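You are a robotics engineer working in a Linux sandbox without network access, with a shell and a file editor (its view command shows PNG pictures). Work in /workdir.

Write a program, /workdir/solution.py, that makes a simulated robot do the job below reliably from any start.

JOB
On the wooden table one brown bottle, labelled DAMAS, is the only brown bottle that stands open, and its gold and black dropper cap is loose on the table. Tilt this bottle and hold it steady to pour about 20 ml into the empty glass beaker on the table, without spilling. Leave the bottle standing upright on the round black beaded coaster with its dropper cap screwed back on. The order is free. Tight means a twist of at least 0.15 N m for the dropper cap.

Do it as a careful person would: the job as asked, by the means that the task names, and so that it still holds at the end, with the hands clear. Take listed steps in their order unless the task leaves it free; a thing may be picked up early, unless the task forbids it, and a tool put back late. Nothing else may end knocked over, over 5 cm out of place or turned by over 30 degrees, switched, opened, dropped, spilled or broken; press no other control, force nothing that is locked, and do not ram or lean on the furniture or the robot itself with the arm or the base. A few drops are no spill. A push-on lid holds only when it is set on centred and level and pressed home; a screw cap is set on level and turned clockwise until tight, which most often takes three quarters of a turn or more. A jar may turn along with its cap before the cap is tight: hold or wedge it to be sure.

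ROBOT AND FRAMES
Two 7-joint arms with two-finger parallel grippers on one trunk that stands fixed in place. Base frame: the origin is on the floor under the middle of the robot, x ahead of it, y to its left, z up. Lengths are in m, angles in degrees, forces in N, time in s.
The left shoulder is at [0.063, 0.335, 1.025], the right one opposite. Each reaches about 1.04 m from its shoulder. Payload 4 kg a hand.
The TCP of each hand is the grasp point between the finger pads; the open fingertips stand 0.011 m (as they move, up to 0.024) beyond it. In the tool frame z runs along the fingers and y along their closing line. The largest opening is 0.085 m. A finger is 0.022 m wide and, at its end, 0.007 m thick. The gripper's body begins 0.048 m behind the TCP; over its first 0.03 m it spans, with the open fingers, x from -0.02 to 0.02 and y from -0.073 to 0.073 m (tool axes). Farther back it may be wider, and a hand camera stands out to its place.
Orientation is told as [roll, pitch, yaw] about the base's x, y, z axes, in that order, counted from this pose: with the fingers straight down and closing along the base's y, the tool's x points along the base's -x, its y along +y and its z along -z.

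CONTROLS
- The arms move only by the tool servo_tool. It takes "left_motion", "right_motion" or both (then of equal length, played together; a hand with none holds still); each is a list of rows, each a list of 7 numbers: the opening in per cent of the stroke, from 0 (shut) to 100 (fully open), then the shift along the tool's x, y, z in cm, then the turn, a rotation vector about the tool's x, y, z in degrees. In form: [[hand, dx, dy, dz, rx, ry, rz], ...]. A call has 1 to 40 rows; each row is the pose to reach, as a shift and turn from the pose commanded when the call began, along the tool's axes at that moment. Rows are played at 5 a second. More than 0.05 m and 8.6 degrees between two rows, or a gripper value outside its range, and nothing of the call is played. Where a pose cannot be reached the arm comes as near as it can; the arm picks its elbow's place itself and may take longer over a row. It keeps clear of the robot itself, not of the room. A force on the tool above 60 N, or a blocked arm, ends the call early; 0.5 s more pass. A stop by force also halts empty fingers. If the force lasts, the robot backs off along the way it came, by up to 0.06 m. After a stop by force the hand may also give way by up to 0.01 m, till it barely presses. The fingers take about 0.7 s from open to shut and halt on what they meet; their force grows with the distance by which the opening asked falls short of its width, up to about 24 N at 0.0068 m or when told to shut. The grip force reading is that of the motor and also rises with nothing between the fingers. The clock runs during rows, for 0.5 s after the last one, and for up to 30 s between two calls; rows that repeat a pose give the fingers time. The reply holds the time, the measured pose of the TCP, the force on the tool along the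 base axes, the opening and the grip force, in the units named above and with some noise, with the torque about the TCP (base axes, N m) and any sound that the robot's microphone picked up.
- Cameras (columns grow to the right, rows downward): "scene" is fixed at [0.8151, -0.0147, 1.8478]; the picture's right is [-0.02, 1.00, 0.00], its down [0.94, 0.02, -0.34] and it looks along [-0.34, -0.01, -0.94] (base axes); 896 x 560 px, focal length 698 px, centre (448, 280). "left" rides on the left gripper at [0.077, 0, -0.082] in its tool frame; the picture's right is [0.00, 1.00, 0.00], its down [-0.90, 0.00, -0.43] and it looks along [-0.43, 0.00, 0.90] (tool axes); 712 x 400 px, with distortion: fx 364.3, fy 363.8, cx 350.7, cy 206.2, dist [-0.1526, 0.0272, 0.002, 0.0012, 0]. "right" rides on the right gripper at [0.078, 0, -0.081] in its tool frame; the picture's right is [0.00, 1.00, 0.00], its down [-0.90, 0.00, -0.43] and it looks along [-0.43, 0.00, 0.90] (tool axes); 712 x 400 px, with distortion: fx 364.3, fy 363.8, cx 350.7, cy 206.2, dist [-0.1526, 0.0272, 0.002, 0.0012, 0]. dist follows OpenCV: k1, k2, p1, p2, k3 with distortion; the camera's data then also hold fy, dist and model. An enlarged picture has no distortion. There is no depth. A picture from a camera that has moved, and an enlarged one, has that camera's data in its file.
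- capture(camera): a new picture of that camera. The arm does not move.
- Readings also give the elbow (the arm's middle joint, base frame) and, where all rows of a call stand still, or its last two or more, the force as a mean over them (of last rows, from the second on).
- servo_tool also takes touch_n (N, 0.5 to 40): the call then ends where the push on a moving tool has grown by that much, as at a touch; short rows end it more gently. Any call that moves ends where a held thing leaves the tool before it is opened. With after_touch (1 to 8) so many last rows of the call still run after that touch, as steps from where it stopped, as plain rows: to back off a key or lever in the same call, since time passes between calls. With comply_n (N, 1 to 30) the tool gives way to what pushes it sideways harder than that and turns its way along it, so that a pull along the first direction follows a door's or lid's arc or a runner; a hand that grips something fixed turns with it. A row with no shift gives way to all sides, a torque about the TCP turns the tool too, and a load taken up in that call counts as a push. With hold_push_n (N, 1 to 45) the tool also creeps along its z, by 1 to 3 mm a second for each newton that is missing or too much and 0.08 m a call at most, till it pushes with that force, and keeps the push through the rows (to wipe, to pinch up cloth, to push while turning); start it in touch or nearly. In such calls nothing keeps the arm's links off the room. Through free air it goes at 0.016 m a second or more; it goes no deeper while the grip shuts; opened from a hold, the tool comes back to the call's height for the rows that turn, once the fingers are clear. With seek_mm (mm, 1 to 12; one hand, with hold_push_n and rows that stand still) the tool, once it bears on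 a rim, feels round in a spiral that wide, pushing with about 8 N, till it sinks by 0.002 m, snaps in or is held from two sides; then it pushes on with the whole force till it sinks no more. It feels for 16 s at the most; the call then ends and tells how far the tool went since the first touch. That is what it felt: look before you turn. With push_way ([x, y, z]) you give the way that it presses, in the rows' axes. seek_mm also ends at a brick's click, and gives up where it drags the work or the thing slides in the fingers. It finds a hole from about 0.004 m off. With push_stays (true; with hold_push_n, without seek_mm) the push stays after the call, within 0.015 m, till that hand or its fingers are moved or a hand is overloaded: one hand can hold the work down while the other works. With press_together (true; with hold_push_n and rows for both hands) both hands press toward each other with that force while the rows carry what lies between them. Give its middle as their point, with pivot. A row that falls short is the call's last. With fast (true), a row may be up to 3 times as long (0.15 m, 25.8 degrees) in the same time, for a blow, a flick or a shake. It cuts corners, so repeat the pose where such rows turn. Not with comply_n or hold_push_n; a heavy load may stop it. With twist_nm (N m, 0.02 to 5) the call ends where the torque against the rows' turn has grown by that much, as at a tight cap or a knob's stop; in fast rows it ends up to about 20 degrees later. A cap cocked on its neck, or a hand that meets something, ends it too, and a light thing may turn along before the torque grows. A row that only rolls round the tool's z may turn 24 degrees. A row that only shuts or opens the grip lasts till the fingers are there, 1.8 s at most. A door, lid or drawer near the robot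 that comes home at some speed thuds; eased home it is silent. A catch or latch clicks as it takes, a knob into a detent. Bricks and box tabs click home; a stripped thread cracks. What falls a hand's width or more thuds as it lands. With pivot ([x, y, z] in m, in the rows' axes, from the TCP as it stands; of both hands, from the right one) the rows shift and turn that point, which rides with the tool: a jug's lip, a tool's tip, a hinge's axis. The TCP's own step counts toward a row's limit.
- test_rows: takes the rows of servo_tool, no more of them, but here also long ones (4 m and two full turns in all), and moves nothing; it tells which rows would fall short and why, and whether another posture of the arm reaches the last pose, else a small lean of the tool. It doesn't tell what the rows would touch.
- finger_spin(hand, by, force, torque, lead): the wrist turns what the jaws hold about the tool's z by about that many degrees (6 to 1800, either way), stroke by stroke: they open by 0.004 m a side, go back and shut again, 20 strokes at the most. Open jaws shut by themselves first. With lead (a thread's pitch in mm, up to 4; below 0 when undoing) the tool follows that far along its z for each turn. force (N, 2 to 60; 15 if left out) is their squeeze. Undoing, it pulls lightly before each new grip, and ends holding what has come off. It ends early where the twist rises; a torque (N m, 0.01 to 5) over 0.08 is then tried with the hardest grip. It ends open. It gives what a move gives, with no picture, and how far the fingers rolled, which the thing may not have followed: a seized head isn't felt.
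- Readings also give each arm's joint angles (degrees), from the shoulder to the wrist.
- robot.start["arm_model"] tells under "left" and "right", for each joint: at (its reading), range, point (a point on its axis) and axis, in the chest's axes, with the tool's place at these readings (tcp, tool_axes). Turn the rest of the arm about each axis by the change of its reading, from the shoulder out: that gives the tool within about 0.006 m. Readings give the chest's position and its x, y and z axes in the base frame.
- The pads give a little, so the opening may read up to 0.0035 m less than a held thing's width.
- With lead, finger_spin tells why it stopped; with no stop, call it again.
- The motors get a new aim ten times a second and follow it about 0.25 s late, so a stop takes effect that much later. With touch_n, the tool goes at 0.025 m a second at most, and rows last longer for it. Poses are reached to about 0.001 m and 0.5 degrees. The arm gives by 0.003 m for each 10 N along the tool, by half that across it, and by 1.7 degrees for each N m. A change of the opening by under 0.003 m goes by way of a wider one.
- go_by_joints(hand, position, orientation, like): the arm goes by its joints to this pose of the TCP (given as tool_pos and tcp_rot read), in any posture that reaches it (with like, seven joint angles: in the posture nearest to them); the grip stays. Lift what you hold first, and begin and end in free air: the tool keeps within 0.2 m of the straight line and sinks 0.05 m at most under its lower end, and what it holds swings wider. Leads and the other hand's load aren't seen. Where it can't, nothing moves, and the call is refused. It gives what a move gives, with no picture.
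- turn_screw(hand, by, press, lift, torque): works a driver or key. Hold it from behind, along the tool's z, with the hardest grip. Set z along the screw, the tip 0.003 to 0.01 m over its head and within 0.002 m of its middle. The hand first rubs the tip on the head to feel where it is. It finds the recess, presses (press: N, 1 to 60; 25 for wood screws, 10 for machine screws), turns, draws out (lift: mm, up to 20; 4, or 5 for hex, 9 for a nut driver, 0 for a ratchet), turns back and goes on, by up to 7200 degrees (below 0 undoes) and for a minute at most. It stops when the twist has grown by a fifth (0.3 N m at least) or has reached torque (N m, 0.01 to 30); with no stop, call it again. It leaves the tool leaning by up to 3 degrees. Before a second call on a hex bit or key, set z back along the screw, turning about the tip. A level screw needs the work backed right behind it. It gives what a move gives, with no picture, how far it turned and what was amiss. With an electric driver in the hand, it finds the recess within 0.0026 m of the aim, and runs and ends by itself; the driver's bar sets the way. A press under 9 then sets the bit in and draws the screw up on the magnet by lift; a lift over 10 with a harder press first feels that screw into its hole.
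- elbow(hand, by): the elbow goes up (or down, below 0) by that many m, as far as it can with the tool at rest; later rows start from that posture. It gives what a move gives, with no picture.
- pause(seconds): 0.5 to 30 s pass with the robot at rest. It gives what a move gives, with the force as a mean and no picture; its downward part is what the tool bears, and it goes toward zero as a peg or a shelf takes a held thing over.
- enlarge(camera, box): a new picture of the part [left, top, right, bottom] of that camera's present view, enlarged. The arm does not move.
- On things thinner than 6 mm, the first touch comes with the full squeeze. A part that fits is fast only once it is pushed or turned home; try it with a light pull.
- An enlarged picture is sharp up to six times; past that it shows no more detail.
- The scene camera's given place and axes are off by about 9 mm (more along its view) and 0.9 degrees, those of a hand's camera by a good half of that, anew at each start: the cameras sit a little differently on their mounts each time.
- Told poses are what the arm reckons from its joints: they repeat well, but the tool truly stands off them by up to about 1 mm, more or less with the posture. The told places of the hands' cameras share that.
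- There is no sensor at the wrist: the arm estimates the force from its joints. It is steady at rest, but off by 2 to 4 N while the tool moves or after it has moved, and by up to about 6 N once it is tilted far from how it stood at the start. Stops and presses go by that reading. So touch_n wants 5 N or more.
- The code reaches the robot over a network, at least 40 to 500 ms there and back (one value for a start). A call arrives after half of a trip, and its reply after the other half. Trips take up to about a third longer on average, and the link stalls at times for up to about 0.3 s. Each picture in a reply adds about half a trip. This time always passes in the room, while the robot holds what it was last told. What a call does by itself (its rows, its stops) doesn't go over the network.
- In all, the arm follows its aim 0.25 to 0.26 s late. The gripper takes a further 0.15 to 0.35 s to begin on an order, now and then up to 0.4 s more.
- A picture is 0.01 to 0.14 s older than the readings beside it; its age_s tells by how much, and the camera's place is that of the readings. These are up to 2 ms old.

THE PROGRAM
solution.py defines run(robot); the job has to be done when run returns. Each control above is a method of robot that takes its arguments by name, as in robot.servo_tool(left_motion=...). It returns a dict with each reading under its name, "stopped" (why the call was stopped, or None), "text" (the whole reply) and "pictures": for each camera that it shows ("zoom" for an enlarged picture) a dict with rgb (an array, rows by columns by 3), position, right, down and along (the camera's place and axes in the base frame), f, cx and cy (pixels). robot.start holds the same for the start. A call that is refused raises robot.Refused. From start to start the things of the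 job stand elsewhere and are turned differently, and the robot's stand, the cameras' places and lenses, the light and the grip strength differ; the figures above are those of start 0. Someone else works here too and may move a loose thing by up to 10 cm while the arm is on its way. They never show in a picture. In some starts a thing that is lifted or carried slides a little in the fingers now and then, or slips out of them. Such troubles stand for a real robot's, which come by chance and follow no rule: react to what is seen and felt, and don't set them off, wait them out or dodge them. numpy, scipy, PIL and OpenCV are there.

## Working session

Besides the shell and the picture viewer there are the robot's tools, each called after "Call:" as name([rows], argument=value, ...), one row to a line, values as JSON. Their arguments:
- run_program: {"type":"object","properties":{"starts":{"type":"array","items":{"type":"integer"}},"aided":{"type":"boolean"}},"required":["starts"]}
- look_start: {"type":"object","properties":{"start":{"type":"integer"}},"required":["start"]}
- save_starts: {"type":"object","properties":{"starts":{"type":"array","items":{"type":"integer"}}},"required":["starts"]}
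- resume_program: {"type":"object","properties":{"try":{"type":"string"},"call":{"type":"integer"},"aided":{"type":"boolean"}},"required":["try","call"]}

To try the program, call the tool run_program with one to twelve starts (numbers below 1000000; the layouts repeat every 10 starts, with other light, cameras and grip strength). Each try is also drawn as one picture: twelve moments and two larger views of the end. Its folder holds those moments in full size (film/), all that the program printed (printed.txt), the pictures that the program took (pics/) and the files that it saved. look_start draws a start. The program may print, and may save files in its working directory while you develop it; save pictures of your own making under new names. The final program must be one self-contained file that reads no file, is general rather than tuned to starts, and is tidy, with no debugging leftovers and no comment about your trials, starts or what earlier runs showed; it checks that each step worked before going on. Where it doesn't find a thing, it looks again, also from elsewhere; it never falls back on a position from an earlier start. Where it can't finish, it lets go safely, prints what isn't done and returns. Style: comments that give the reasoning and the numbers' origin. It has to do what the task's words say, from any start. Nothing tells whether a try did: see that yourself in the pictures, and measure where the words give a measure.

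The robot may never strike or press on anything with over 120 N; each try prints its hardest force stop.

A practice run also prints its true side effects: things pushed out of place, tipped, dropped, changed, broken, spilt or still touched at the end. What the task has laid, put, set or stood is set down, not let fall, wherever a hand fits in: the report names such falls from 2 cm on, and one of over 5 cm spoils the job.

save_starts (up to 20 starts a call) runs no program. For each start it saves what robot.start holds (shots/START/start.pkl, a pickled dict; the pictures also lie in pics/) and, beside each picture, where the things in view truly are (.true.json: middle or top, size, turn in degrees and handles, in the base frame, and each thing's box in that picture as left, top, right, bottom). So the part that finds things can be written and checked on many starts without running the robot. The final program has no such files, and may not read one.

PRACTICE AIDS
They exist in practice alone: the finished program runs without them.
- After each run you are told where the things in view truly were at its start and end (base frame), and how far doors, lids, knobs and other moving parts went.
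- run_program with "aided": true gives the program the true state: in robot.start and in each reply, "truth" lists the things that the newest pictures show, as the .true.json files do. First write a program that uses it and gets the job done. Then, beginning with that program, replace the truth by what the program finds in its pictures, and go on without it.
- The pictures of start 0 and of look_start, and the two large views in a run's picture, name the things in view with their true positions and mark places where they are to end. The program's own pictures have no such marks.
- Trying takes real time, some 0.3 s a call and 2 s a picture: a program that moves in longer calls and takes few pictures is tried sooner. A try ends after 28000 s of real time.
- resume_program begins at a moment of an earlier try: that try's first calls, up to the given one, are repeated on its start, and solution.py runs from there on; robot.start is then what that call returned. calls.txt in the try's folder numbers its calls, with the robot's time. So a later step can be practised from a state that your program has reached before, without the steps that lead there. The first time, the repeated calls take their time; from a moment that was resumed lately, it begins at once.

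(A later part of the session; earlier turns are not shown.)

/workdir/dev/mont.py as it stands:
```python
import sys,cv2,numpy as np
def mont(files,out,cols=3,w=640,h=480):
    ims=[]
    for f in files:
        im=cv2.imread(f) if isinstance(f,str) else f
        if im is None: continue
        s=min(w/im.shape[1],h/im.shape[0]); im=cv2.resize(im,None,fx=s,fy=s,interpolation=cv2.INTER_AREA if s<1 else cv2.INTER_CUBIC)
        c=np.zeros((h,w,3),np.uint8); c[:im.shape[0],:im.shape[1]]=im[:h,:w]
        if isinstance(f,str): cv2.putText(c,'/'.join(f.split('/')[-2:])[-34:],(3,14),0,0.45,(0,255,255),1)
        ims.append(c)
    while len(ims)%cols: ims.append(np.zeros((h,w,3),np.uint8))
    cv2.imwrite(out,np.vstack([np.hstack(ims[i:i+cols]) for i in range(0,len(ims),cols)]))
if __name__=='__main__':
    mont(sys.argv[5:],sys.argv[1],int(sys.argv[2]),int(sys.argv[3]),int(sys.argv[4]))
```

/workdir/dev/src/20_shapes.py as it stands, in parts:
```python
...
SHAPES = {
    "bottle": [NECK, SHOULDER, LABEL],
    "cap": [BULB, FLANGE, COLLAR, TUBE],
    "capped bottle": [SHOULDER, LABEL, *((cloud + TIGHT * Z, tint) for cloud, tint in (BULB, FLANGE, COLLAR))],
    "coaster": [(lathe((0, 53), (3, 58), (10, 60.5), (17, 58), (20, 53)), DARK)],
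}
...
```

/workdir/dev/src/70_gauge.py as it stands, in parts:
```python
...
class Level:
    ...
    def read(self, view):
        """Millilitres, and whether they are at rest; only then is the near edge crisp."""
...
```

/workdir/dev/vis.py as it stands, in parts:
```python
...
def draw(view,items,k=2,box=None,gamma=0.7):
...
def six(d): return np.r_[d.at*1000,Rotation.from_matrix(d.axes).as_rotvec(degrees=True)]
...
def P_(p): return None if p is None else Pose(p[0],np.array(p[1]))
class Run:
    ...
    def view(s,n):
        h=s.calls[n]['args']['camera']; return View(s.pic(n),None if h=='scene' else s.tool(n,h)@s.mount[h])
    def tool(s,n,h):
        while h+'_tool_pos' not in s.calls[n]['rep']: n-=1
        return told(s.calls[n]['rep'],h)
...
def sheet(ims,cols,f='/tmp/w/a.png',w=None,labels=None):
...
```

```bash
cd /workdir; cut -c1-230 runs/014_start31/printed.txt | sed -n 1,60p; echo ......; cut -c1-260 runs/014_start26/printed.txt
```

```text
== prepare after call 0, t=0, wall=0
  [1 0s] note {'bottle': array([-6. , 14. ,  0.5]), 'beaker': array([-7. ,  8. , -0.5]), 'coaster': array([-8. , 11. , -0.5]), 'cap': array([-13.2,  12. ,  -0.5])}
== pour after call 7, t=21, wall=34
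  [10 25s] sight right bottle True err [-0.1 -0.9  0.7] sup [[0.62, 0.8, 0.6], [0.57, 0.8, 0.6], [0.57, 0.8, 0.6]] at [0.6669 0.1711 0.9402]  cpu 0.11
  [12 27s] sight right bottle True err [ 0.1 -0.9  0.7] sup [[0.59, 0.75, 0.6], [0.59, 0.75, 0.6], [0.59, 0.75, 0.6]] at [0.6671 0.1711 0.9402]  cpu 0.15
  [15 32s] check_load right bottle True err [ 0.3 -1.3  0.7] sup [[0.49, 0.55, 0.39], [0.51, 0.55, 0.38], [0.57, 0.69, 0.13]] at [0.6673 0.1707 0.9402] lean 0.0/0 cpu 0.51
  [17 35s] check_load right bottle True err [-0.1 -0.4  0. ] sup [[0.47, 0.6, 0.43], [0.46, 0.6, 0.43], [0.52, 0.59, 0.29]] at [0.6669 0.1706 0.9795] lean 0.0/0 cpu 0.50
  [23 46s] beaker [ 0.4 -0.3 -0.3] [ 0.8104 -0.1003  0.9404]
  [24 46s] check_load right bottle True err [-0.7 -0.8  0. ] sup [[0.45, 0.55, 0.45], [0.44, 0.55, 0.45], [0.56, 0.76, 0.15]] at [ 0.8092 -0.1919  1.0245] lean 0.2/0 cpu 0.51
  [26 51s] check_load right bottle True err [-0.8 -0.4  0.8] sup [[0.43, 0.55, 0.4], [0.43, 0.55, 0.4], [0.53, 0.67, 0.14]] at [ 0.8103 -0.2372  1.0277] lean 67.7/68 cpu 0.51
  [27 51s] tilt 68.00 level 0.0 0.0c(0.01 0.06 0.06)
  [30 56s] tilt 72.95 level 0.0 0.0c(0.01 0.07 0.06)
  [33 60s] tilt 76.54 level 0.0 0.0c(0.01 0.07 0.05)
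  [36 64s] tilt 79.14 level 0.0 0.0c(0.01 0.07 0.06)
  [39 68s] tilt 81.03 level 0.0 0.0c(0.01 0.07 0.06)
  [42 72s] tilt 82.39 level 0.0 0.0c(0.01 0.07 0.05)
  [45 76s] tilt 83.49 level 0.0 0.0c(0.01 0.06 0.05)
  [59 101s] tilt 84.59 level 2.2 2.2(0.03 0.06 0.06) 2.2(0.02 0.06 0.06) 2.2(0.02 0.06 0.06) 2.2(0.02 0.06 0.06) 2.2(0.03 0.06 0.06) 2.2(0.02 0.07 0.06)
  [73 125s] tilt 85.69 level 2.2 2.2(0.08 0.05 0.06) 2.2(0.07 0.05 0.06) 2.2(0.07 0.05 0.06) 2.2(0.08 0.06 0.06) 2.2(0.07 0.06 0.06) 2.2(0.07 0.06 0.06)
  [76 128s] level MOVED [] [ 0.4 -0.3 -0.3]
  [84 151s] note {'beaker': array([-1.1, -6.9, -0.3])}
  [92 164s] beaker [ 0.9 -0.6 -0.3] [ 0.8109 -0.1006  0.9404]
  [93 164s] check_load right bottle True err [ 0.1 -0.8  0.2] sup [[0.46, 0.53, 0.29], [0.43, 0.53, 0.29], [0.58, 0.64, 0.16]] at [ 0.809  -0.1909  1.0247] lean 0.1/0 cpu 0.55
  [95 170s] check_load right bottle True err [-0.2 -1.   0.1] sup [[0.43, 0.51, 0.27], [0.43, 0.53, 0.27], [0.35, 0.3, 0.25]] at [ 0.8108 -0.2379  1.0274] lean 68.0/68 cpu 0.54
  [96 170s] tilt 86.79 level 9.2 9.2c(0.17 0.17 0.12)
  [102 183s] tilt 86.89 level 11.3 11.7(0.17 0.03 0.04) 11.3c(0.18 0.18 0.09)
  [113 200s] tilt 87.95 level 17.9 17.8(0.16 0.08 0.05) 17.9(0.17 0.13 0.07) 19.9(0.18 0.05 0.11) 20.1(0.17 0.13 0.11) 17.9c(0.18 0.22 0.11)
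  [116 203s] tilt 88.25 level 17.9 17.9c(0.18 0.20 0.11)
  [119 206s] tilt 88.55 level 18.1 18.1c(0.18 0.17 0.11)
  [126 217s] tilt 88.85 level 23.3 24.0(0.15 0.10 0.14) 25.3(0.14 0.09 0.12) 23.3c(0.16 0.19 0.13)
  [128 222s] tilt 88.85 level 23.3 23.3c(0.15 0.19 0.13)
The beaker holds about 23 ml.
== park_bottle after call 128, t=222, wall=957
  [129 222s] check_load right bottle True err [-0.8 -0.6  0.8] sup [[0.45, 0.53, 0.3], [0.46, 0.53, 0.31], [0.56, 0.64, 0.19]] at [ 0.8091 -0.1918  1.0253] lean 0.2/1 cpu 0.48
  [133 239s] note {'cap': array([-1.4, -3.8, -0.3]), 'coaster': array([-4. ,  2. , -0.3])}
  [136 246s] check_load right bottle True err [ 0.7 -1.1 -0.5] sup [[0.52, 0.54, 0.26], [0.51, 0.54, 0.26], [0.56, 0.63, 0.24]] at [0.601  0.2499 0.965 ] lean 0.3/1 cpu 0.48
   stop 138 stopped in row 17 (right hand): the force on the tool change 
  [142 257s] sight right bottle True err [-0.1 -1.6  0.3] sup [[0.78, 0.76, 0.58], [0.78, 0.76, 0.58], [0.78, 0.76, 0.58]] at [0.6009 0.2504 0.9398]  cpu 0.16
== fit_cap after call 143, t=261, wall=1042
  [146 265s] sight left cap True err [-0.4  0.2 -0.3] sup [[0.75, 0.75, 0.3, 0.59], [0.72, 0.75, 0.3, 0.59], [0.75, 0.75, 0.3, 0.59]] at [0.6398 0.1101 0.9547]  cpu 0.55
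  [148 268s] sight left cap True err [-0.6  0.4 -0.3] sup [[0.8, 0.77, 0.31, 0.7], [0.8, 0.77, 0.31, 0.7], [0.13, 0.0, 0.26, 0.02]] at [0.6396 0.1103 0.9547]  cpu 0.75
  [160 290s] sight right bottle True err [-0.8 -1.5  0.3] sup [[0.8, 0.68, 0.62], [0.8, 0.68, 0.62], [0.8, 0.68, 0.62]] at [0.6002 0.2505 0.9398]  cpu 0.12
  [162 292s] sight right bottle True err [-0.3 -1.3  0.3] sup [[0.81, 0.7, 0.63], [0.81, 0.7, 0.63], [0.81, 0.7, 0.63]] at [0.6007 0.2507 0.9398]  cpu 0.16
  [165 296s] check_load right bottle True err [ 0.6 -0.9 -0.7] sup [[0.71, 0.63, 0.44], [0.7, 0.63, 0.45], [0.71, 0.64, 0.48]] at [0.6016 0.2501 0.9398] lean 0.0/0 cpu 0.53
  [166 296s] check_load left cap True err [ 0.9 -0.7 -0.2] sup [[0.61, 0.27, 0.66, 0.69], [0.61, 0.24, 0.66, 0.69], [0.66, 0.35, 0.65, 0.68]] at [0.5276 0.3015 1.1876] lean 0.5/0 cpu 0.39
  [168 296s] sight left bottle True err [ 1.7 -0.1 -0.7] sup [[0.4, 0.81, 0.51], [0.4, 0.81, 0.51], [0.4, 0.81, 0.51]] at [0.6027 0.2509 0.9398]  cpu 0.15
  [172 306s] tube_offset [ 0.1 -0.1 -0. ] [ 1.  1. 52.]
  [173 306s] tube_offset [ 0.3  0.4 -0. ] [ 1.  1. 52.]
   stop 174 stopped in row 17 (left hand): the force on the tool changed 
== screw_cap after call 176, t=313, wall=1164
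   stop 179 the twist at the wrist rose to the torque asked for 346.0
  [182 374s] collar_height 120.3 [ 0.  0. 21.]
== shelve_bottle after call 182, t=374, wall=1284
  [186 382s] note {'coaster': array([ 6. ,  3. , -0.3]), 'beaker': array([-2. ,  2. , -0.3])}
  [188 385s] check_load right capped bottle True err [ 0.6 -1.1 -0.4] sup [[0.69, 0.31, 0.48, 0.54, 0.09], [0.69, 0.31, 0.46, 0.54, 0.08], [0.2, 0.16, 0.3, 0.52, 0.46]] at [0.6016 0.2499 0.9801] lean 0.0/0 cpu 0.77
  [190 390s] sight left coaster True err [-0.9  1.9 -0.3] sup [[0.34], [0.34], [0.34]] at [ 0.6011 -0.0531  0.9402]  cpu 0.06
  [192 392s] check_load right capped bottle True err [ 0.2 -1.  -0.2] sup [[0.71, 0.29, 0.32, 0.56, 0.07], [0.71, 0.29, 0.32, 0.54, 0.07], [0.73, 0.31, 0.32, 0.59, 0.08]] at [ 0.6016 -0.0529  0.9743] lean 0.4/1 cpu 0.66
   stop 194 stopped in row 17 (right hand): the force on the tool change 
  [198 403s] sight right capped bottle True err [-0.6 -1.   0.5] sup [[0.72, 0.62, 0.77, 0.57, 0.28], [0.72, 0.62, 0.77, 0.57, 0.28], [0.72, 0.62, 0.77, 0.57, 0.28]] at [ 0.6004 -0.054   0.947 ]  cpu 0.20
  [200 406s] sight left coaster True err [-1.   1.6 -0.3] sup [[0.42], [0.42], [0.42]] at [ 0.601  -0.0534  0.9402]  cpu 0.06
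......
== prepare after call 0, t=0, wall=0
  [1 0s] note {'bottle': array([-22. ,  -9. ,   0.5]), 'beaker': array([-24. , -13. ,  -0.5]), 'coaster': array([-26. , -10. ,  -0.5]), 'cap': array([-26.2,  -8. ,  -0.5])}
== pour after call 7, t=22, wall=35
  [10 25s] sight right bottle True err [-0.3  0.2  0.6] sup [[0.25, 0.11, 0.25], [0.92, 0.83, 0.6], [0.92, 0.83, 0.6]] at [0.6337 0.0812 0.9401]  cpu 0.12
  [12 28s] sight right bottle True err [-0.2  0.2  0.6] sup [[0.77, 0.78, 0.59], [0.77, 0.78, 0.59], [0.77, 0.78, 0.59]] at [0.6338 0.0812 0.9401]  cpu 0.16
  [15 33s] check_load right bottle True err [-0.1  0.1  0.6] sup [[0.54, 0.58, 0.42], [0.54, 0.58, 0.42], [0.54, 0.59, 0.41]] at [0.6339 0.0811 0.9401] lean 0.0/0 cpu 0.49
  [17 36s] check_load right bottle True err [-0.1 -0.1  0.8] sup [[0.56, 0.59, 0.43], [0.56, 0.59, 0.43], [0.57, 0.57, 0.43]] at [0.6339 0.0809 0.9803] lean 0.0/0 cpu 0.52
   stop 18 stopped in row 4 (right hand): the held thing left the tool; the commanded pose is now the measured one 
Trying again, as the bottle has slipped in the right hand.
  [28 62s] note {'bottle': array([-0.3,  1.2,  0.6])}
== pour after call 28, t=62, wall=135
  [31 67s] sight right bottle True err [-0.1  0.4  0.6] sup [[0.69, 0.82, 0.61], [0.67, 0.82, 0.61], [0.69, 0.82, 0.61]] at [0.6349 0.0754 0.9401]  cpu 0.11
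  [33 69s] sight right bottle True err [-0.7 -0.4  0.6] sup [[0.68, 0.73, 0.6], [0.68, 0.72, 0.6], [0.68, 0.72, 0.6]] at [0.6343 0.0746 0.9401]  cpu 0.16
  [36 75s] check_load right bottle True err [-2.  -0.6  0.6] sup [[0.38, 0.57, 0.4], [0.4, 0.52, 0.45], [0.53, 0.46, 0.24]] at [0.634  0.0754 0.9401] lean 0.0/0 cpu 0.58
  [38 78s] check_load right bottle True err [-2.4  0.   0.2] sup [[0.4, 0.57, 0.43], [0.49, 0.48, 0.18], [0.51, 0.47, 0.23]] at [0.6336 0.0751 0.9797] lean 0.0/0 cpu 0.57
Not done: pouring, standing the bottle down, setting the cap on, screwing it tight, standing the bottle on the coaster. The reason: the left hand can't get to [0.718 0.078 1.054] (None).
  [50 114s] check_load right bottle True err [-2.2 -0.7  0.4] sup [[0.41, 0.56, 0.42], [0.49, 0.43, 0.14], [0.48, 0.44, 0.26]] at [0.635  0.0742 0.9989] lean 0.2/0 cpu 0.62
   stop 53 stopped in row 12 (right hand): the force on the tool change 
== end after call 56, t=130, wall=284, began 19:48:06
```

```bash
cd /workdir; cut -c1-250 runs/014_start24/printed.txt | sed -n '/== park/,$p'; echo ......; cut -c1-250 runs/014_start28/printed.txt | sed -n '/== fit/,/== shelve/p'
```

```text
== park_bottle after call 77, t=141, wall=670
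  [78 141s] check_load right bottle True err [ 0.1 -1.  -1.5] sup [[0.5, 0.65, 0.48], [0.5, 0.66, 0.48], [0.52, 0.63, 0.43]] at [ 0.8552 -0.132   1.024 ] lean 0.1/0 cpu 0.54
  [82 158s] note {'cap': array([ -3. , -14.4,  -1.7]), 'coaster': array([ 0. ,  3. , -1.7])}
  [85 166s] check_load right bottle True err [ 0.1 -2.1 -0.7] sup [[0.15, 0.65, 0.28], [0.42, 0.31, 0.32], [0.48, 0.4, 0.26]] at [0.6479 0.2875 0.9578] lean 0.3/3 cpu 0.49
   stop 87 stopped in row 16 (right hand): the force on the tool change 
  [91 179s] sight right bottle True err [ 0.2 -2.6  0.8] sup [[0.42, 0.71, 0.56], [0.42, 0.71, 0.55], [0.42, 0.71, 0.55]] at [0.6522 0.2924 0.9403]  cpu 0.14
== fit_cap after call 92, t=183, wall=754
  [95 188s] sight left cap True err [-0.1 -0.5 -1.7] sup [[0.74, 0.71, 0.49, 0.64], [0.78, 0.71, 0.49, 0.64], [0.45, 0.22, 0.12, 0.0]] at [0.6901 0.1595 0.9533]  cpu 0.51
  [97 191s] sight left cap True err [-0.6 -0.7 -1.7] sup [[0.77, 0.91, 0.32, 0.73], [0.77, 0.91, 0.32, 0.73], [0.14, 0.3, 0.35, 0.05]] at [0.6896 0.1593 0.9533]  cpu 0.70
  [109 216s] sight right bottle True err [-1.3 -3.6  0.8] sup [[0.55, 0.69, 0.47], [0.55, 0.69, 0.47], [0.55, 0.69, 0.47]] at [0.6507 0.2914 0.9403]  cpu 0.09
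  [111 218s] sight right bottle True err [-0.6 -2.9  0.8] sup [[0.5, 0.64, 0.43], [0.5, 0.64, 0.43], [0.5, 0.64, 0.43]] at [0.6514 0.2921 0.9403]  cpu 0.12
  [114 224s] check_load right bottle True err [-0.9 -2.6  0.8] sup [[0.69, 0.66, 0.38], [0.69, 0.66, 0.38], [0.7, 0.66, 0.38]] at [0.6511 0.2924 0.9403] lean 0.0/0 cpu 0.41
  [115 224s] check_load left cap True err [ 2.7 -1.8 -1.3] sup [[0.73, 0.36, 0.69, 0.28], [0.71, 0.36, 0.68, 0.28], [0.28, 0.11, 0.84, 0.46]] at [0.5804 0.3419 1.1873] lean 5.5/11 cpu 0.31
  [117 224s] sight left bottle True err [ 0.9 -0.8  0.8] sup [[0.55, 0.71, 0.54], [0.55, 0.7, 0.53], [0.55, 0.7, 0.54]] at [0.6529 0.2942 0.9403]  cpu 0.12
   stop 120 stopped in row 6 (left hand): the force on the tool changed  
  [123 236s] check_load left cap True err [ 2.6 -2.7 -1.3] sup [[0.1, 0.32, 0.51, 0.36], [0.12, 0.36, 0.45, 0.34], [0.62, 0.42, 0.68, 0.1]] at [0.5805 0.3449 1.1875] lean 0.6/7 cpu 0.37
  [125 236s] sight left bottle True err [ 0.6 -0.5  0.8] sup [[0.54, 0.75, 0.54], [0.54, 0.75, 0.54], [0.54, 0.75, 0.54]] at [0.6526 0.2945 0.9403]  cpu 0.14
   stop 128 stopped in row 10 (left hand): the force on the tool changed 
  [131 249s] check_load left cap True err [ 6.2 -4.7  0.5] sup [[0.19, 0.14, 0.61, 0.42], [0.19, 0.12, 0.62, 0.42], [0.18, 0.09, 0.65, 0.33]] at [0.5863 0.3407 1.1902] lean 4.1/6 cpu 0.36
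Trying again, as the cap has slipped in the left hand.
   stop 142 stopped in row 3 (left hand): the force on the tool changed  
== fit_cap after call 145, t=284, wall=989
  [148 287s] sight left cap True err [ 0.1 -0.2  0.3] sup [[0.77, 0.37, 0.42, 0.54], [0.77, 0.37, 0.42, 0.54], [0.77, 0.37, 0.42, 0.54]] at [0.6893 0.1575 0.9533]  cpu 0.58
  [150 290s] sight left cap True err [ 0.2 -0.6  0.3] sup [[0.77, 0.85, 0.32, 0.4], [0.77, 0.85, 0.32, 0.4], [0.15, 0.18, 0.35, 0.07]] at [0.6894 0.1571 0.9533]  cpu 0.78
  [155 298s] check_load left cap True err [-1.8  0.  -8. ] sup [[0.57, 0.03, 0.6, 0.61], [0.58, 0.03, 0.6, 0.61], [0.61, 0.25, 0.6, 0.59]] at [0.6885 0.1577 0.9773] lean 86.3/88 cpu 0.36
  [162 314s] sight right bottle True err [-1.9 -3.7  0.8] sup [[0.52, 0.64, 0.47], [0.52, 0.64, 0.47], [0.52, 0.67, 0.47]] at [0.6501 0.2913 0.9403]  cpu 0.12
  [164 317s] sight right bottle True err [-1.2 -3.7  0.8] sup [[0.43, 0.61, 0.32], [0.43, 0.61, 0.32], [0.43, 0.61, 0.32]] at [0.6508 0.2913 0.9403]  cpu 0.15
  [167 323s] check_load right bottle True err [ 0.6 -1.1 -0.5] sup [[0.71, 0.64, 0.34], [0.71, 0.65, 0.34], [0.71, 0.64, 0.37]] at [0.6526 0.2939 0.939 ] lean 0.0/0 cpu 0.47
  [168 323s] check_load left cap True err [ 7.  -4.6  0.7] sup [[0.31, 0.2, 0.51, 0.44], [0.58, 0.54, 0.48, 0.43], [0.61, 0.5, 0.42, 0.48]] at [0.5768 0.3443 1.1904] lean 4.4/2 cpu 0.36
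  [170 323s] sight left bottle True err [-0.2 -0.3  0.8] sup [[0.52, 0.75, 0.48], [0.52, 0.75, 0.48], [0.52, 0.75, 0.48]] at [0.6518 0.2947 0.9403]  cpu 0.15
   stop 173 stopped in row 6 (left hand): the force on the tool changed  
  [176 336s] check_load left cap True err [ 6.1 -4.5 -0.3] sup [[0.57, 0.55, 0.51, 0.58], [0.59, 0.55, 0.51, 0.57], [0.28, 0.19, 0.75, 0.53]] at [0.5775 0.348  1.1885] lean 1.1/1 cpu 0.34
  [178 336s] sight left bottle True err [ 0.4 -0.7  0.8] sup [[0.53, 0.7, 0.53], [0.53, 0.7, 0.53], [0.53, 0.7, 0.53]] at [0.6524 0.2943 0.9403]  cpu 0.12
   stop 181 stopped in row 6 (left hand): the force on the tool changed  
  [184 348s] check_load left cap True err [ 6.1 -4.3 -0.5] sup [[0.6, 0.54, 0.5, 0.58], [0.59, 0.54, 0.49, 0.56], [0.4, 0.21, 0.72, 0.51]] at [0.5794 0.3467 1.1883] lean 0.5/2 cpu 0.40
  [186 348s] sight left bottle True err [-0.1 -0.2  0.8] sup [[0.5, 0.75, 0.52], [0.5, 0.75, 0.52], [0.5, 0.75, 0.52]] at [0.6519 0.2948 0.9403]  cpu 0.13
  [190 358s] tube_offset [ 0. -0. -0.] [-2.  2. 56.]
  [191 358s] tube_offset [ 0.4  0.5 -0. ] [-2.  2. 56.]
   stop 192 stopped in row 14 (left hand): the force on the tool changed 
  [195 369s] check_load left cap True err [ 5.1 -3.8 -2.5] sup [[0.26, 0.57, 0.39, 0.51], [0.21, 0.17, 0.7, 0.46], [0.26, 0.14, 0.65, 0.6]] at [0.5755 0.3481 1.1882] lean 4.9/6 cpu 0.37
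Trying again, as the cap has slipped in the left hand.
   stop 205 stopped in row 3 (left hand): the force on the tool changed  
== fit_cap after call 208, t=402, wall=1249
  [211 406s] sight left cap True err [-0.3 -0.3  0.3] sup [[0.79, 0.71, 0.39, 0.61], [0.75, 0.71, 0.39, 0.61], [0.75, 0.71, 0.39, 0.6]] at [0.6829 0.1558 0.9533]  cpu 0.63
  [213 409s] sight left cap True err [-0.5 -0.6  0.3] sup [[0.77, 0.89, 0.29, 0.43], [0.77, 0.89, 0.29, 0.43], [0.16, 0.06, 0.25, 0.03]] at [0.6828 0.1555 0.9533]  cpu 0.81
  [218 417s] check_load left cap True err [-0.2 -0.  -7.7] sup [[0.27, 0.14, 0.72, 0.65], [0.57, 0.0, 0.6, 0.64], [0.45, 0.29, 0.71, 0.61]] at [0.6821 0.156  0.9772] lean 87.1/88 cpu 0.34
  [225 433s] sight right bottle True err [ 0.4 -0.8 -0.5] sup [[0.91, 0.73, 0.65], [0.91, 0.73, 0.65], [0.91, 0.73, 0.65]] at [0.6504 0.2952 0.939 ]  cpu 0.11
  [227 436s] sight right bottle True err [ 0.3 -1.4 -0.5] sup [[0.59, 0.69, 0.66], [0.59, 0.69, 0.66], [0.59, 0.69, 0.66]] at [0.6503 0.2946 0.939 ]  cpu 0.17
  [230 442s] check_load right bottle True err [-0.1 -1.1 -0.5] sup [[0.69, 0.66, 0.39], [0.69, 0.66, 0.39], [0.69, 0.66, 0.38]] at [0.6499 0.2949 0.939 ] lean 0.0/0 cpu 0.51
  [231 442s] check_load left cap True err [ 3.8 -2.8  1.3] sup [[0.62, 0.59, 0.52, 0.48], [0.6, 0.59, 0.54, 0.49], [0.29, 0.12, 0.72, 0.47]] at [0.5773 0.3469 1.1901] lean 0.8/2 cpu 0.35
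  [233 442s] sight left bottle True err [ 1.5 -1.2 -0.5] sup [[0.49, 0.73, 0.43], [0.49, 0.73, 0.43], [0.49, 0.73, 0.43]] at [0.6515 0.2948 0.939 ]  cpu 0.12
  [237 453s] tube_offset [-2.4  1.8  0. ] [-2.  1. 51.]
  [238 453s] tube_offset [-0.1 -0.1  0. ] [-2.  1. 51.]
  [240 455s] tube_offset [-0.5  0.4  0. ] [ 0.  0. 51.]
  [241 455s] tube_offset [-0.1 -0.1  0. ] [ 0.  0. 51.]
   stop 242 stopped in row 17 (left hand): the force on the tool changed 
== screw_cap after call 244, t=464, wall=1389
Not done: screwing it tight, standing the bottle on the coaster. The reason: the left hand can't get to [0.652 0.295 1.077] (None).
== end after call 249, t=476, wall=1419, began 19:49:20
......
== fit_cap after call 94, t=159, wall=656
  [97 164s] sight left cap True err [-0.6 -4.7  0.2] sup [[0.74, 0.46, 0.24, 0.01], [0.6, 0.21, 0.23, 0.02], [0.48, 0.21, 0.17, 0.01]] at [0.6897 0.1084 0.9552]  cpu 0.49
  [99 166s] sight left cap True err [-0.8 -0.4  0.2] sup [[0.76, 0.7, 0.45, 0.83], [0.76, 0.7, 0.45, 0.83], [0.25, 0.13, 0.07, 0.01]] at [0.6894 0.1096 0.9552]  cpu 0.68
  [111 187s] sight right bottle True err [ 0.3 -0.4  1.1] sup [[0.64, 0.73, 0.61], [0.64, 0.73, 0.61], [0.64, 0.73, 0.61]] at [0.6403 0.2496 0.9406]  cpu 0.10
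  [113 188s] sight right bottle True err [ 0.1 -0.6  1.1] sup [[0.6, 0.7, 0.49], [0.6, 0.7, 0.49], [0.6, 0.7, 0.49]] at [0.6401 0.2494 0.9406]  cpu 0.15
  [116 193s] check_load right bottle True err [-0.6 -0.8  1.1] sup [[0.65, 0.68, 0.43], [0.65, 0.68, 0.43], [0.6, 0.28, 0.2]] at [0.6404 0.2492 0.9406] lean 0.0/0 cpu 0.50
  [117 193s] check_load left cap True err [ 2.2 -1.7 -1.1] sup [[0.28, 0.25, 0.86, 0.75], [0.28, 0.22, 0.86, 0.75], [0.28, 0.17, 0.86, 0.75]] at [0.5691 0.2994 1.1877] lean 0.2/0 cpu 0.32
  [119 193s] sight left bottle True err [-0.4  0.5  1.1] sup [[0.52, 0.82, 0.58], [0.52, 0.82, 0.58], [0.51, 0.82, 0.58]] at [0.6406 0.2505 0.9406]  cpu 0.11
  [123 202s] tube_offset [ 0. -0. -0.] [-3.  2. 54.]
  [124 202s] tube_offset [ 0.1  0.1 -0. ] [-3.  2. 54.]
   stop 125 stopped in row 11 (left hand): the force on the tool changed 
  [128 210s] check_load left cap True err [ 2.4 -2.  -1. ] sup [[0.26, 0.24, 0.87, 0.74], [0.25, 0.13, 0.87, 0.74], [0.29, 0.26, 0.85, 0.74]] at [0.5665 0.3018 1.1888] lean 0.3/0 cpu 0.35
  [130 210s] sight left bottle True err [-1.   1.1  0.1] sup [[0.47, 0.85, 0.51], [0.47, 0.85, 0.51], [0.47, 0.85, 0.51]] at [0.64   0.2511 0.9406]  cpu 0.11
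  [134 218s] tube_offset [ 1.7 -1.1 -0. ] [-3.  2. 53.]
  [135 218s] tube_offset [ 0.1  0.2 -0. ] [-3.  2. 53.]
  [137 220s] tube_offset [ 1.3 -0.9 -0. ] [-4.  2. 53.]
  [138 220s] tube_offset [-0.1 -0.2  0. ] [-4.  2. 53.]
  [140 222s] tube_offset [ 1.4 -0.9 -0. ] [-4.  2. 53.]
  [141 222s] tube_offset [-0.3 -0.4  0. ] [-4.  2. 53.]
  [143 223s] tube_offset [ 1.4 -0.9 -0. ] [-4.  3. 54.]
  [144 223s] tube_offset [-0.2 -0.3  0. ] [-4.  3. 54.]
   stop 146 stopped in row 12 (left hand): the force on the tool changed 
  [149 234s] check_load left cap True err [ 1.4 -1.5 -0.6] sup [[0.21, 0.24, 0.83, 0.75], [0.21, 0.21, 0.83, 0.75], [0.24, 0.25, 0.84, 0.73]] at [0.5658 0.3031 1.1882] lean 0.9/0 cpu 0.33
  [151 234s] sight left bottle True err [-1.2  0.6  0.1] sup [[0.46, 0.78, 0.63], [0.46, 0.76, 0.63], [0.46, 0.78, 0.63]] at [0.6368 0.2536 0.9406]  cpu 0.11
  [155 241s] tube_offset [-1.9  1.2  0. ] [-3.  2. 53.]
  [156 241s] tube_offset [ 0.3  0.4 -0. ] [-3.  2. 53.]
  [158 243s] tube_offset [ 0.1 -0.1 -0. ] [-1.  0. 53.]
  [159 243s] tube_offset [-0.1 -0.1  0. ] [-1.  0. 53.]
   stop 160 stopped in row 18 (left hand): the force on the tool changed 
== screw_cap after call 162, t=250, wall=894
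   stop 165 the twist at the wrist rose to the torque asked for 375.0
  [168 303s] collar_height 120.7 [-1.  0. 21.]
== shelve_bottle after call 168, t=303, wall=1006
```

```bash
cd /workdir; cat > /tmp/w/p2.py <<'EOF'
exec(open('/workdir/dev/vis.py').read())
ims=[];lab=[]
for s,ns in ((24,(115,155,168,184)),(28,(117,)),(20,None)):
    R=Run(f'014_start{s}')
    for e in R.events:
        if e['name']=='@check_load' and e['hand']=='left' and (ns is None or e['n'] in ns):
            n=e['n']
            sharp=R.calls.get(n+1,{}).get('name')=='enlarge'
            if ns is None and not sharp: continue
            v=R.view(n); T=R.tool(n,'left')
            ims.append(draw(v,[(SHAPES['cap'],T@P_(e['after']['hands']['left']['load']),(0,255,0)),(SHAPES['cap'],T@P_(e['before']['hands']['left']['load']),(0,0,255))],k=3,box=30)); lab.append(f'{s}:{n}')
            print(s,n,'before',six(P_(e['before']['hands']['left']['load'])),'after',six(P_(e['after']['hands']['left']['load'])),e['err'],R.tool(n,'left').at, e['truth'].get('tilt'), R.calls[n-1]['rep'].get('left_width'))
sheet(ims,6,labels=lab)
EOF
python3 /tmp/w/p2.py
```

```text
24 115 before [  -0.4709    0.       16.4069    0.1881 -129.9998   -0.2772] after [  -1.7958    0.017    18.8796    2.0988 -124.1652   -0.8161] [ 2.7 -1.8 -1.3] [0.5676 0.3509 1.198 ] 11 None
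24 155 before [  -0.4631    0.       16.6929    0.0126 -130.0991    0.4811] after [  -5.257    -0.1308   20.4822   -0.0031 -133.8213    0.4879] [-1.8  0.  -8. ] [0.6793 0.1574 0.9964] 88 0.0281
24 168 before [  -5.257    -0.1308   20.4822   -0.0031 -133.8213    0.4879] after [  -6.582    -0.2069   18.3812    3.6267 -138.5699   -1.3458] [ 7.  -4.6  0.7] [0.5624 0.3546 1.1985] 2 None
24 184 before [  -5.5941   -0.2718   16.9254   25.4567 -137.9913   -9.1726] after [  -5.5963   -0.2325   16.9401  -22.8677 -138.2771    8.4052] [ 6.1 -4.3 -0.5] [0.5671 0.3556 1.1977] 2 0.0281
28 117 before [  -0.0056    0.       16.3396    0.102  -129.7      -0.0091] after [  -1.5773   -0.0027   19.3144  -10.565  -129.8529    4.859 ] [ 2.2 -1.7 -1.1] [0.5562 0.3085 1.1989] 0 None
20 116 before [   0.0428    0.       16.3566    0.0115 -130.0998   -0.2023] after [  -0.8605    0.0847   17.8718   27.087  -128.5403  -12.5322] [ 2.3 -1.2 -0.3] [0.5122 0.3053 1.1993] 0 None
```

View /tmp/w/a.png

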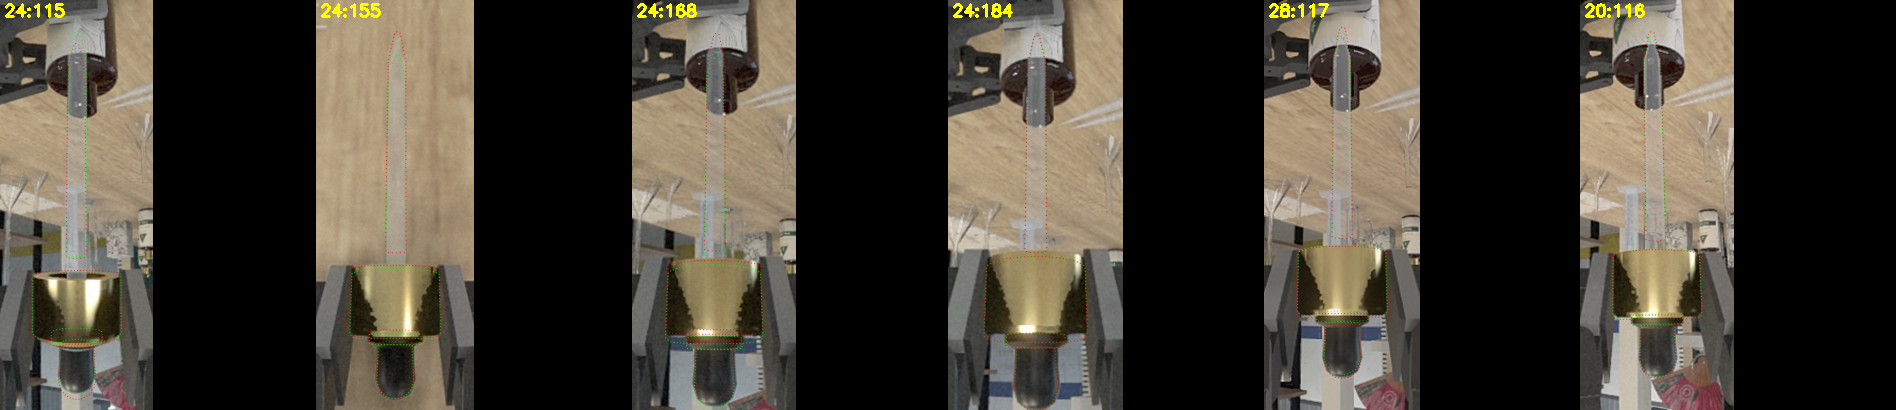

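```bash
cd /workdir; cat > /tmp/w/p3.py <<'EOF'
exec(open('/workdir/dev/vis.py').read())
ims=[];lab=[]
for s,ns in ((28,(123,134,143,155,158)),(24,(190,237,240)),(31,(172,))):
    R=Run(f'014_start{s}')
    for n in ns:
        v=R.view(n); im=(255*(v.rgb/255)**0.7).astype(np.uint8)[...,::-1]
        ims.append(cv2.resize(im[:220,200:500],None,fx=2,fy=2,interpolation=cv2.INTER_CUBIC)); lab.append(f'{s}:{n}')
sheet(ims,3,labels=lab)
EOF
python3 /tmp/w/p3.py
```

```text
(no output)
```

View /tmp/w/a.png

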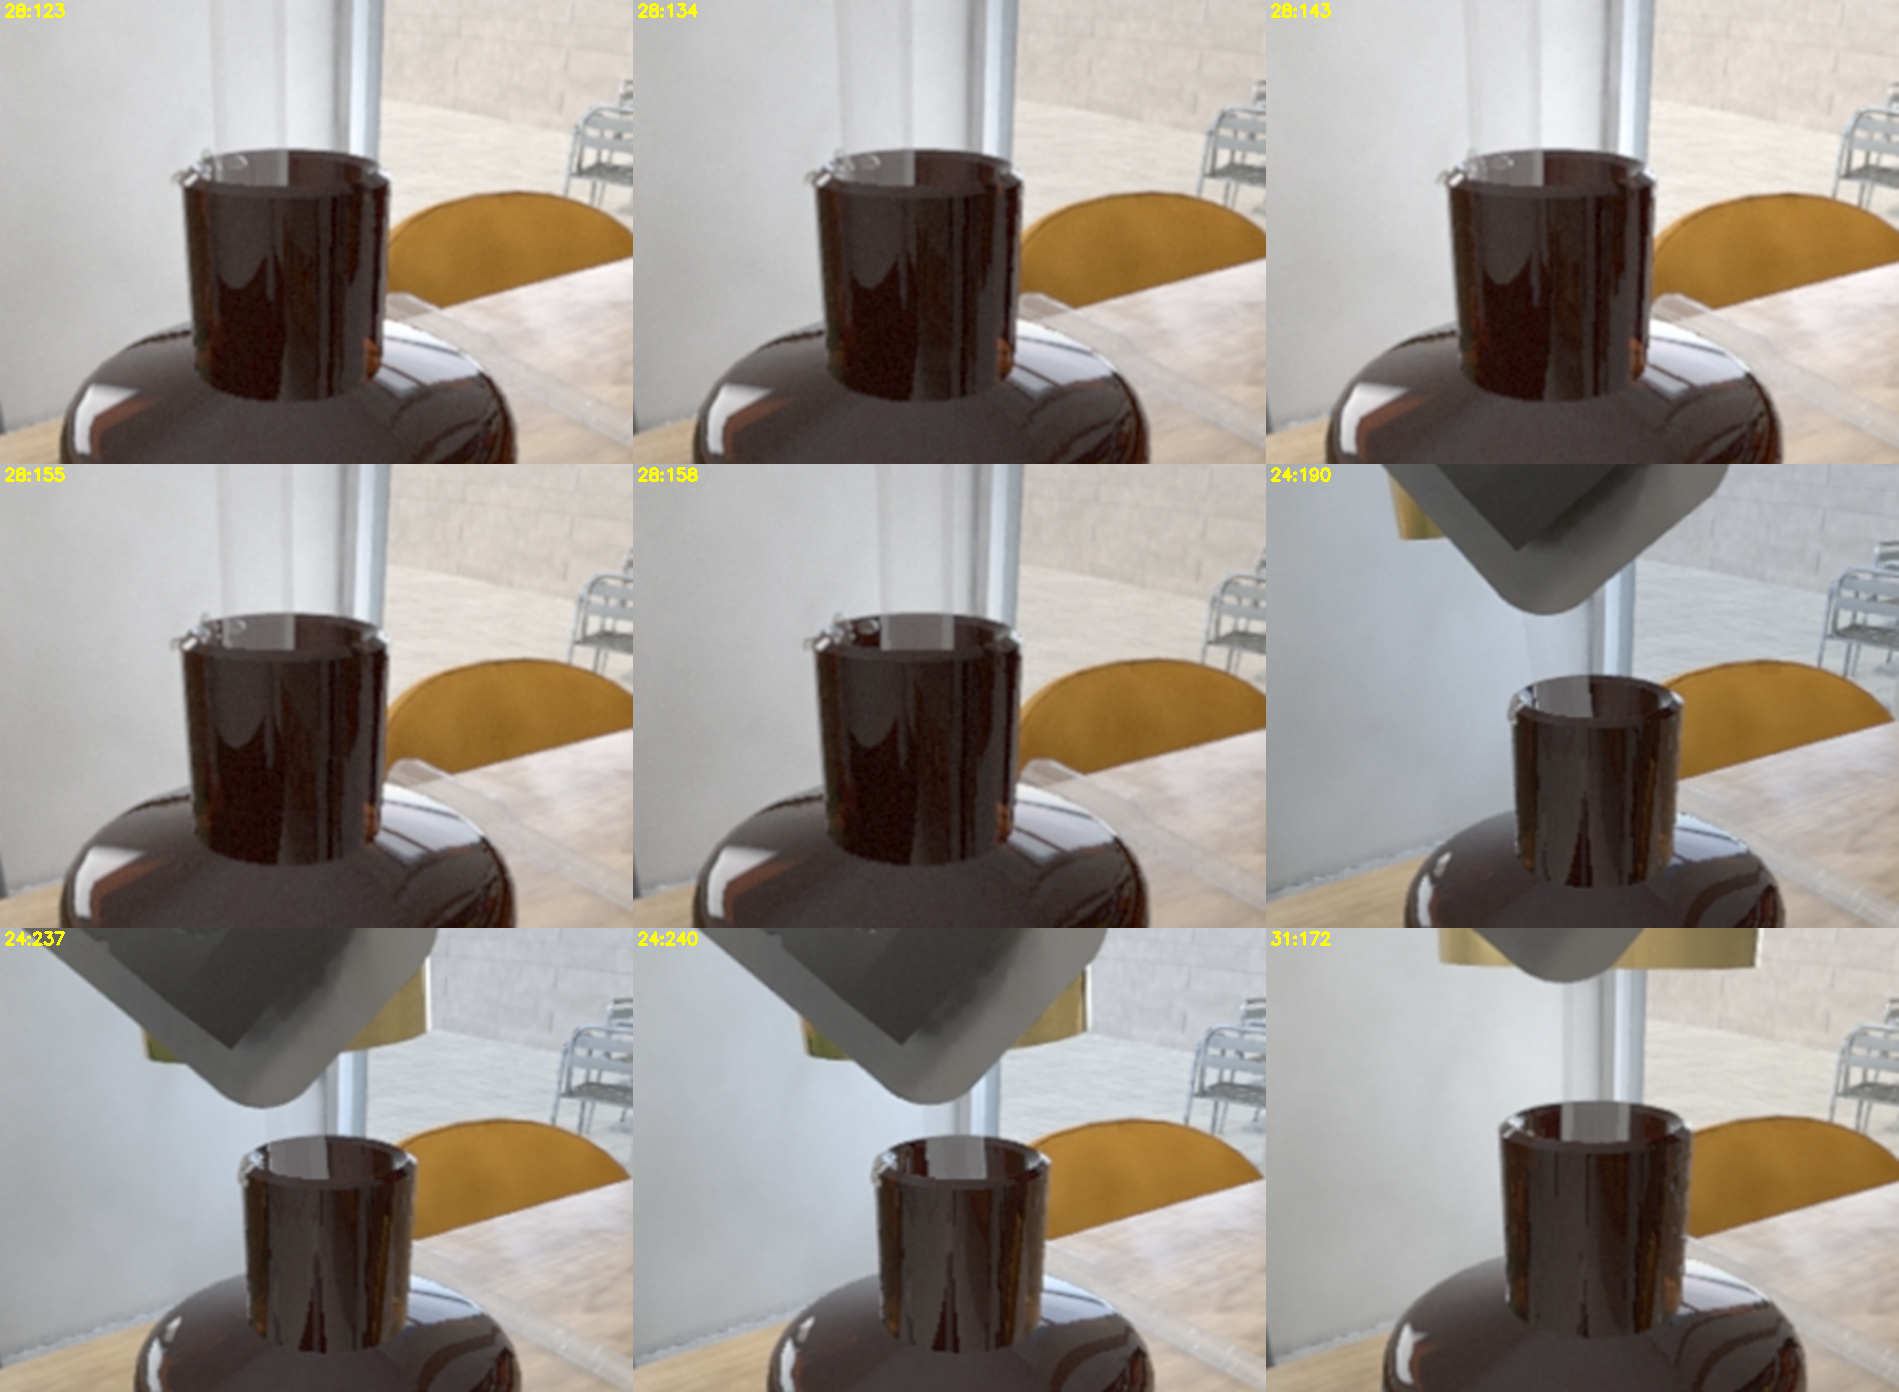

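```bash
cd /workdir; cat > /tmp/w/p4.py <<'EOF'
exec(open('/workdir/dev/vis.py').read())
def show(s,ns,h):
    R=Run(f'014_start{s}')
    for n in ns:
        e=R.calls[n]; r=e['rep']
        if h+'_joint angles' in r and (e['args'].get('hand')==h or h+'_motion' in e['args']): print(s,n,e['name'],r[h+'_tool_pos'],r[h+'_tcp_rot'],r[h+'_joint angles'],r.get('stopped'))
show(24,range(243,250),'left'); print()
show(28,range(1,200 if 0 else 170),'left'); print()
show(26,range(18,50),'left')
R=Run('014_start31')
ims=[draw(R.view(n),[],k=1) for n in (73,76,96,98)if R.calls[n]['name']=='enlarge']
sheet(ims,3)
EOF
python3 /tmp/w/p4.py | cut -c1-150
```

```text
24 244 servo_tool [0.639, 0.3036, 1.0735] [-0.7, -47.7, -34.2] [-28.8, 18.7, -18.0, 99.3, -48.8, 38.8, -99.4] None
24 245 servo_tool [0.6514, 0.2945, 1.0812] [0.4, -18.0, -35.0] [-3.2, 28.2, -1.9, 65.5, -10.0, 71.7, -141.4] None
24 246 servo_tool [0.6508, 0.2951, 1.0802] [-1.5, -2.9, 21.7] [27.8, 59.0, 104.1, 47.0, -76.4, 117.5, -175.3] None
24 247 servo_tool [0.6492, 0.2958, 1.0792] [-1.7, -2.9, 22.6] [28.1, 59.0, 104.2, 47.8, -76.0, 117.3, -175.6] None

28 6 servo_tool [0.3323, 0.1772, 1.2241] [0.3, -0.1, 152.6] [29.0, 1.5, 0.2, 72.3, -0.3, 106.3, -1.5] None
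28 7 servo_tool [0.3314, 0.177, 1.2243] [0.0, -0.1, -54.9] [30.1, 1.2, 0.9, 72.5, 0.0, 106.2, -154.2] None
28 20 servo_tool [0.627, -0.0713, 1.0392] [0.2, -44.8, -55.2] [22.8, 30.0, -6.0, 84.8, -35.4, 29.1, -126.1] None
28 81 servo_tool [0.4991, 0.28, 1.2606] [18.9, -38.3, -53.7] [7.4, -8.4, 12.9, 89.2, -20.5, 62.9, -123.6] None
28 82 go_by_joints [0.5002, 0.2805, 1.2608] [-0.3, 42.1, 155.1] [-65.7, 43.1, -131.7, 87.7, 56.4, 81.9, -27.1] None
28 83 servo_tool [0.4996, 0.2795, 1.2606] [0.4, 41.9, 155.2] [-65.5, 43.4, -131.7, 87.4, 55.9, 82.0, -26.9] None
28 95 servo_tool [0.4995, 0.2795, 1.2607] [0.4, 41.9, 155.2] [-65.5, 43.4, -131.7, 87.4, 55.9, 82.0, -26.9] None
28 96 servo_tool [0.6141, 0.1385, 1.0517] [0.1, 40.1, 155.8] [-33.5, 46.8, -91.6, 100.6, 77.9, 55.6, -52.2] None
28 98 servo_tool [0.6499, 0.1122, 1.0032] [0.1, 40.0, 175.4] [-14.4, 46.3, -74.3, 96.1, 87.3, 61.9, -80.5] None
28 101 servo_tool [0.6789, 0.1097, 0.9675] [0.0, 40.2, -179.9] [-9.1, 50.2, -68.2, 92.7, 91.5, 62.4, -86.1] None
28 102 servo_tool [0.679, 0.1099, 0.9678] [0.1, 39.7, -179.9] [-9.2, 50.3, -68.4, 92.2, 90.8, 62.5, -85.3] None
28 103 servo_tool [0.6786, 0.1095, 0.9979] [0.1, 39.8, -179.9] [-9.8, 48.5, -70.7, 89.7, 87.5, 64.5, -81.4] None
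28 105 servo_tool [0.555, 0.3083, 1.209] [-0.9, 50.0, 144.4] [-67.0, 56.3, -126.6, 94.5, 60.6, 68.2, -13.5] None
28 106 servo_tool [0.5557, 0.3083, 1.209] [-50.1, 0.0, 55.4] [-57.7, 64.8, -136.8, 94.7, 73.0, 82.3, 68.9] None
28 107 servo_tool [0.555, 0.3077, 1.2094] [0.0, -50.0, -34.5] [-50.1, 69.7, -144.9, 94.9, 80.7, 93.5, 155.5] None
28 108 servo_tool [0.5562, 0.3085, 1.1987] [-0.1, -50.0, -34.9] [-50.4, 71.1, -144.4, 96.2, 80.9, 92.9, 155.7] None
28 121 servo_tool [0.6275, 0.26, 1.1902] [0.2, -50.2, -35.2] [-41.0, 71.0, -136.8, 89.0, 88.1, 88.6, 157.7] None
28 122 servo_tool [0.6278, 0.2597, 1.1045] [-0.3, -49.9, -34.9] [-43.1, 79.7, -132.5, 100.5, 93.2, 84.4, 153.7] None
28 125 servo_tool [0.6278, 0.26, 1.0877] [-0.3, -49.9, -34.9] [-43.4, 81.6, -131.6, 102.5, 94.6, 83.8, 153.2] stopped in row 11 (left hand): the force
28 127 servo_tool [0.5534, 0.3109, 1.2002] [0.3, -49.5, -35.2] [-50.7, 70.6, -144.5, 95.8, 80.4, 93.3, 156.1] None
28 132 servo_tool [0.6275, 0.2595, 1.1901] [0.1, -50.0, -35.3] [-41.2, 70.6, -136.3, 88.8, 87.6, 88.2, 157.9] None
28 133 servo_tool [0.6268, 0.2604, 1.1043] [-0.3, -49.8, -35.0] [-43.5, 79.5, -132.1, 100.5, 92.7, 84.0, 153.8] None
28 136 servo_tool [0.626, 0.2608, 1.1047] [-0.3, -49.9, -35.0] [-43.7, 79.5, -132.2, 100.7, 92.7, 83.9, 153.7] None
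28 139 servo_tool [0.6248, 0.2615, 1.1047] [-0.4, -50.0, -34.9] [-43.8, 79.6, -132.3, 100.9, 92.6, 83.9, 153.7] None
28 142 servo_tool [0.6242, 0.2625, 1.1049] [-0.4, -50.1, -35.0] [-43.8, 79.9, -132.8, 101.0, 92.8, 84.3, 153.8] None
28 145 servo_tool [0.6234, 0.2628, 1.105] [-0.3, -50.0, -34.5] [-43.9, 79.6, -132.7, 101.4, 93.0, 84.4, 153.0] None
28 146 servo_tool [0.623, 0.2631, 1.0884] [0.0, -50.0, -34.8] [-44.2, 81.4, -131.8, 103.4, 94.4, 83.8, 152.6] stopped in row 12 (left hand): the force
28 148 servo_tool [0.553, 0.3119, 1.1999] [0.5, -49.3, -35.3] [-50.9, 70.4, -144.3, 95.8, 80.2, 93.3, 156.2] None
28 153 servo_tool [0.624, 0.2625, 1.1902] [-0.2, -50.1, -35.0] [-41.9, 70.6, -136.5, 89.3, 86.9, 88.0, 157.8] None
28 154 servo_tool [0.6242, 0.2629, 1.1046] [0.4, -50.4, -35.5] [-44.0, 79.9, -132.6, 101.6, 93.2, 84.0, 153.7] None
28 157 servo_tool [0.6261, 0.2606, 1.1046] [0.4, -50.4, -35.5] [-43.7, 79.8, -132.4, 101.4, 93.4, 83.8, 153.6] None
28 160 servo_tool [0.6261, 0.2605, 1.0752] [0.2, -50.5, -35.3] [-44.3, 83.0, -130.6, 104.8, 95.8, 82.4, 152.6] stopped in row 18 (left hand): the forc
28 162 servo_tool [0.6261, 0.2605, 1.0752] [0.2, -50.5, -35.3] [-44.3, 83.0, -130.6, 104.8, 95.8, 82.4, 152.6] None
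28 163 servo_tool [0.6365, 0.2536, 1.0825] [0.2, -17.9, -34.8] [-26.8, 65.0, -115.3, 67.2, 78.9, 104.1, 166.1] None
28 164 servo_tool [0.6368, 0.2544, 1.0782] [-0.1, 0.3, 34.6] [-11.9, 53.8, -77.7, 40.9, 56.5, 109.5, 114.5] None
28 165 finger_spin [0.6377, 0.2533, 1.0751] [-0.1, 0.1, 77.5] [-6.7, 45.0, -43.3, 42.2, 29.4, 100.1, 81.3] the twist at the wrist rose to the torque a
28 166 servo_tool [0.6377, 0.2533, 1.0751] [-0.1, 0.1, 77.5] [-6.7, 45.0, -43.3, 42.2, 29.4, 100.1, 81.3] None
28 167 servo_tool [0.6379, 0.2535, 1.1046] [-0.1, 0.1, 77.5] [-4.3, 45.4, -42.4, 34.7, 29.9, 106.0, 83.2] None
28 169 servo_tool [0.5002, 0.1204, 1.2619] [-41.1, 8.5, 74.2] [-36.8, -5.3, -54.1, 84.0, -10.3, 57.7, 86.1] None

26 22 servo_tool [0.5002, 0.281, 1.26] [24.2, -35.5, -62.6] [17.0, -8.9, 20.6, 89.5, -18.2, 62.2, -117.6] None
26 23 go_by_joints [0.5001, 0.2805, 1.2602] [0.2, 41.9, 155.1] [-65.5, 43.4, -131.7, 87.4, 56.1, 82.1, -26.8] None
26 24 servo_tool [0.4998, 0.279, 1.2605] [0.2, 41.9, 155.2] [-65.4, 43.3, -131.6, 87.4, 56.0, 82.1, -27.0] None
26 41 servo_tool [0.5002, 0.2794, 1.2603] [-41.6, -7.5, 56.6] [-50.8, 52.7, -142.0, 88.0, 71.6, 98.9, 64.8] None
26 42 servo_tool [0.5001, 0.2794, 1.2601] [18.7, -38.4, -53.5] [-40.6, 57.7, -149.7, 88.2, 80.7, 111.5, 161.5] None
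26 43 servo_tool [0.6993, 0.0958, 1.0718] [1.9, -44.5, -55.2] [-20.0, 80.2, -125.0, 76.4, 93.2, 81.9, 175.6] None
26 44 servo_tool [0.7002, 0.0941, 1.0688] [1.9, -44.5, -55.1] [-20.5, 79.5, -123.0, 76.5, 91.9, 80.1, 175.4] None
26 45 servo_tool [0.4999, 0.2797, 1.2611] [18.4, -38.3, -53.3] [-49.4, 53.2, -142.8, 87.5, 72.5, 100.7, 165.1] None
26 46 go_by_joints [0.5007, 0.2798, 1.2597] [0.3, 42.1, 155.4] [-65.8, 43.2, -131.5, 87.7, 55.9, 81.6, -27.0] None
26 47 servo_tool [0.4992, 0.2802, 1.2607] [-0.4, 41.9, 154.4] [-65.7, 43.2, -131.7, 87.5, 55.9, 82.0, -26.2] None
```

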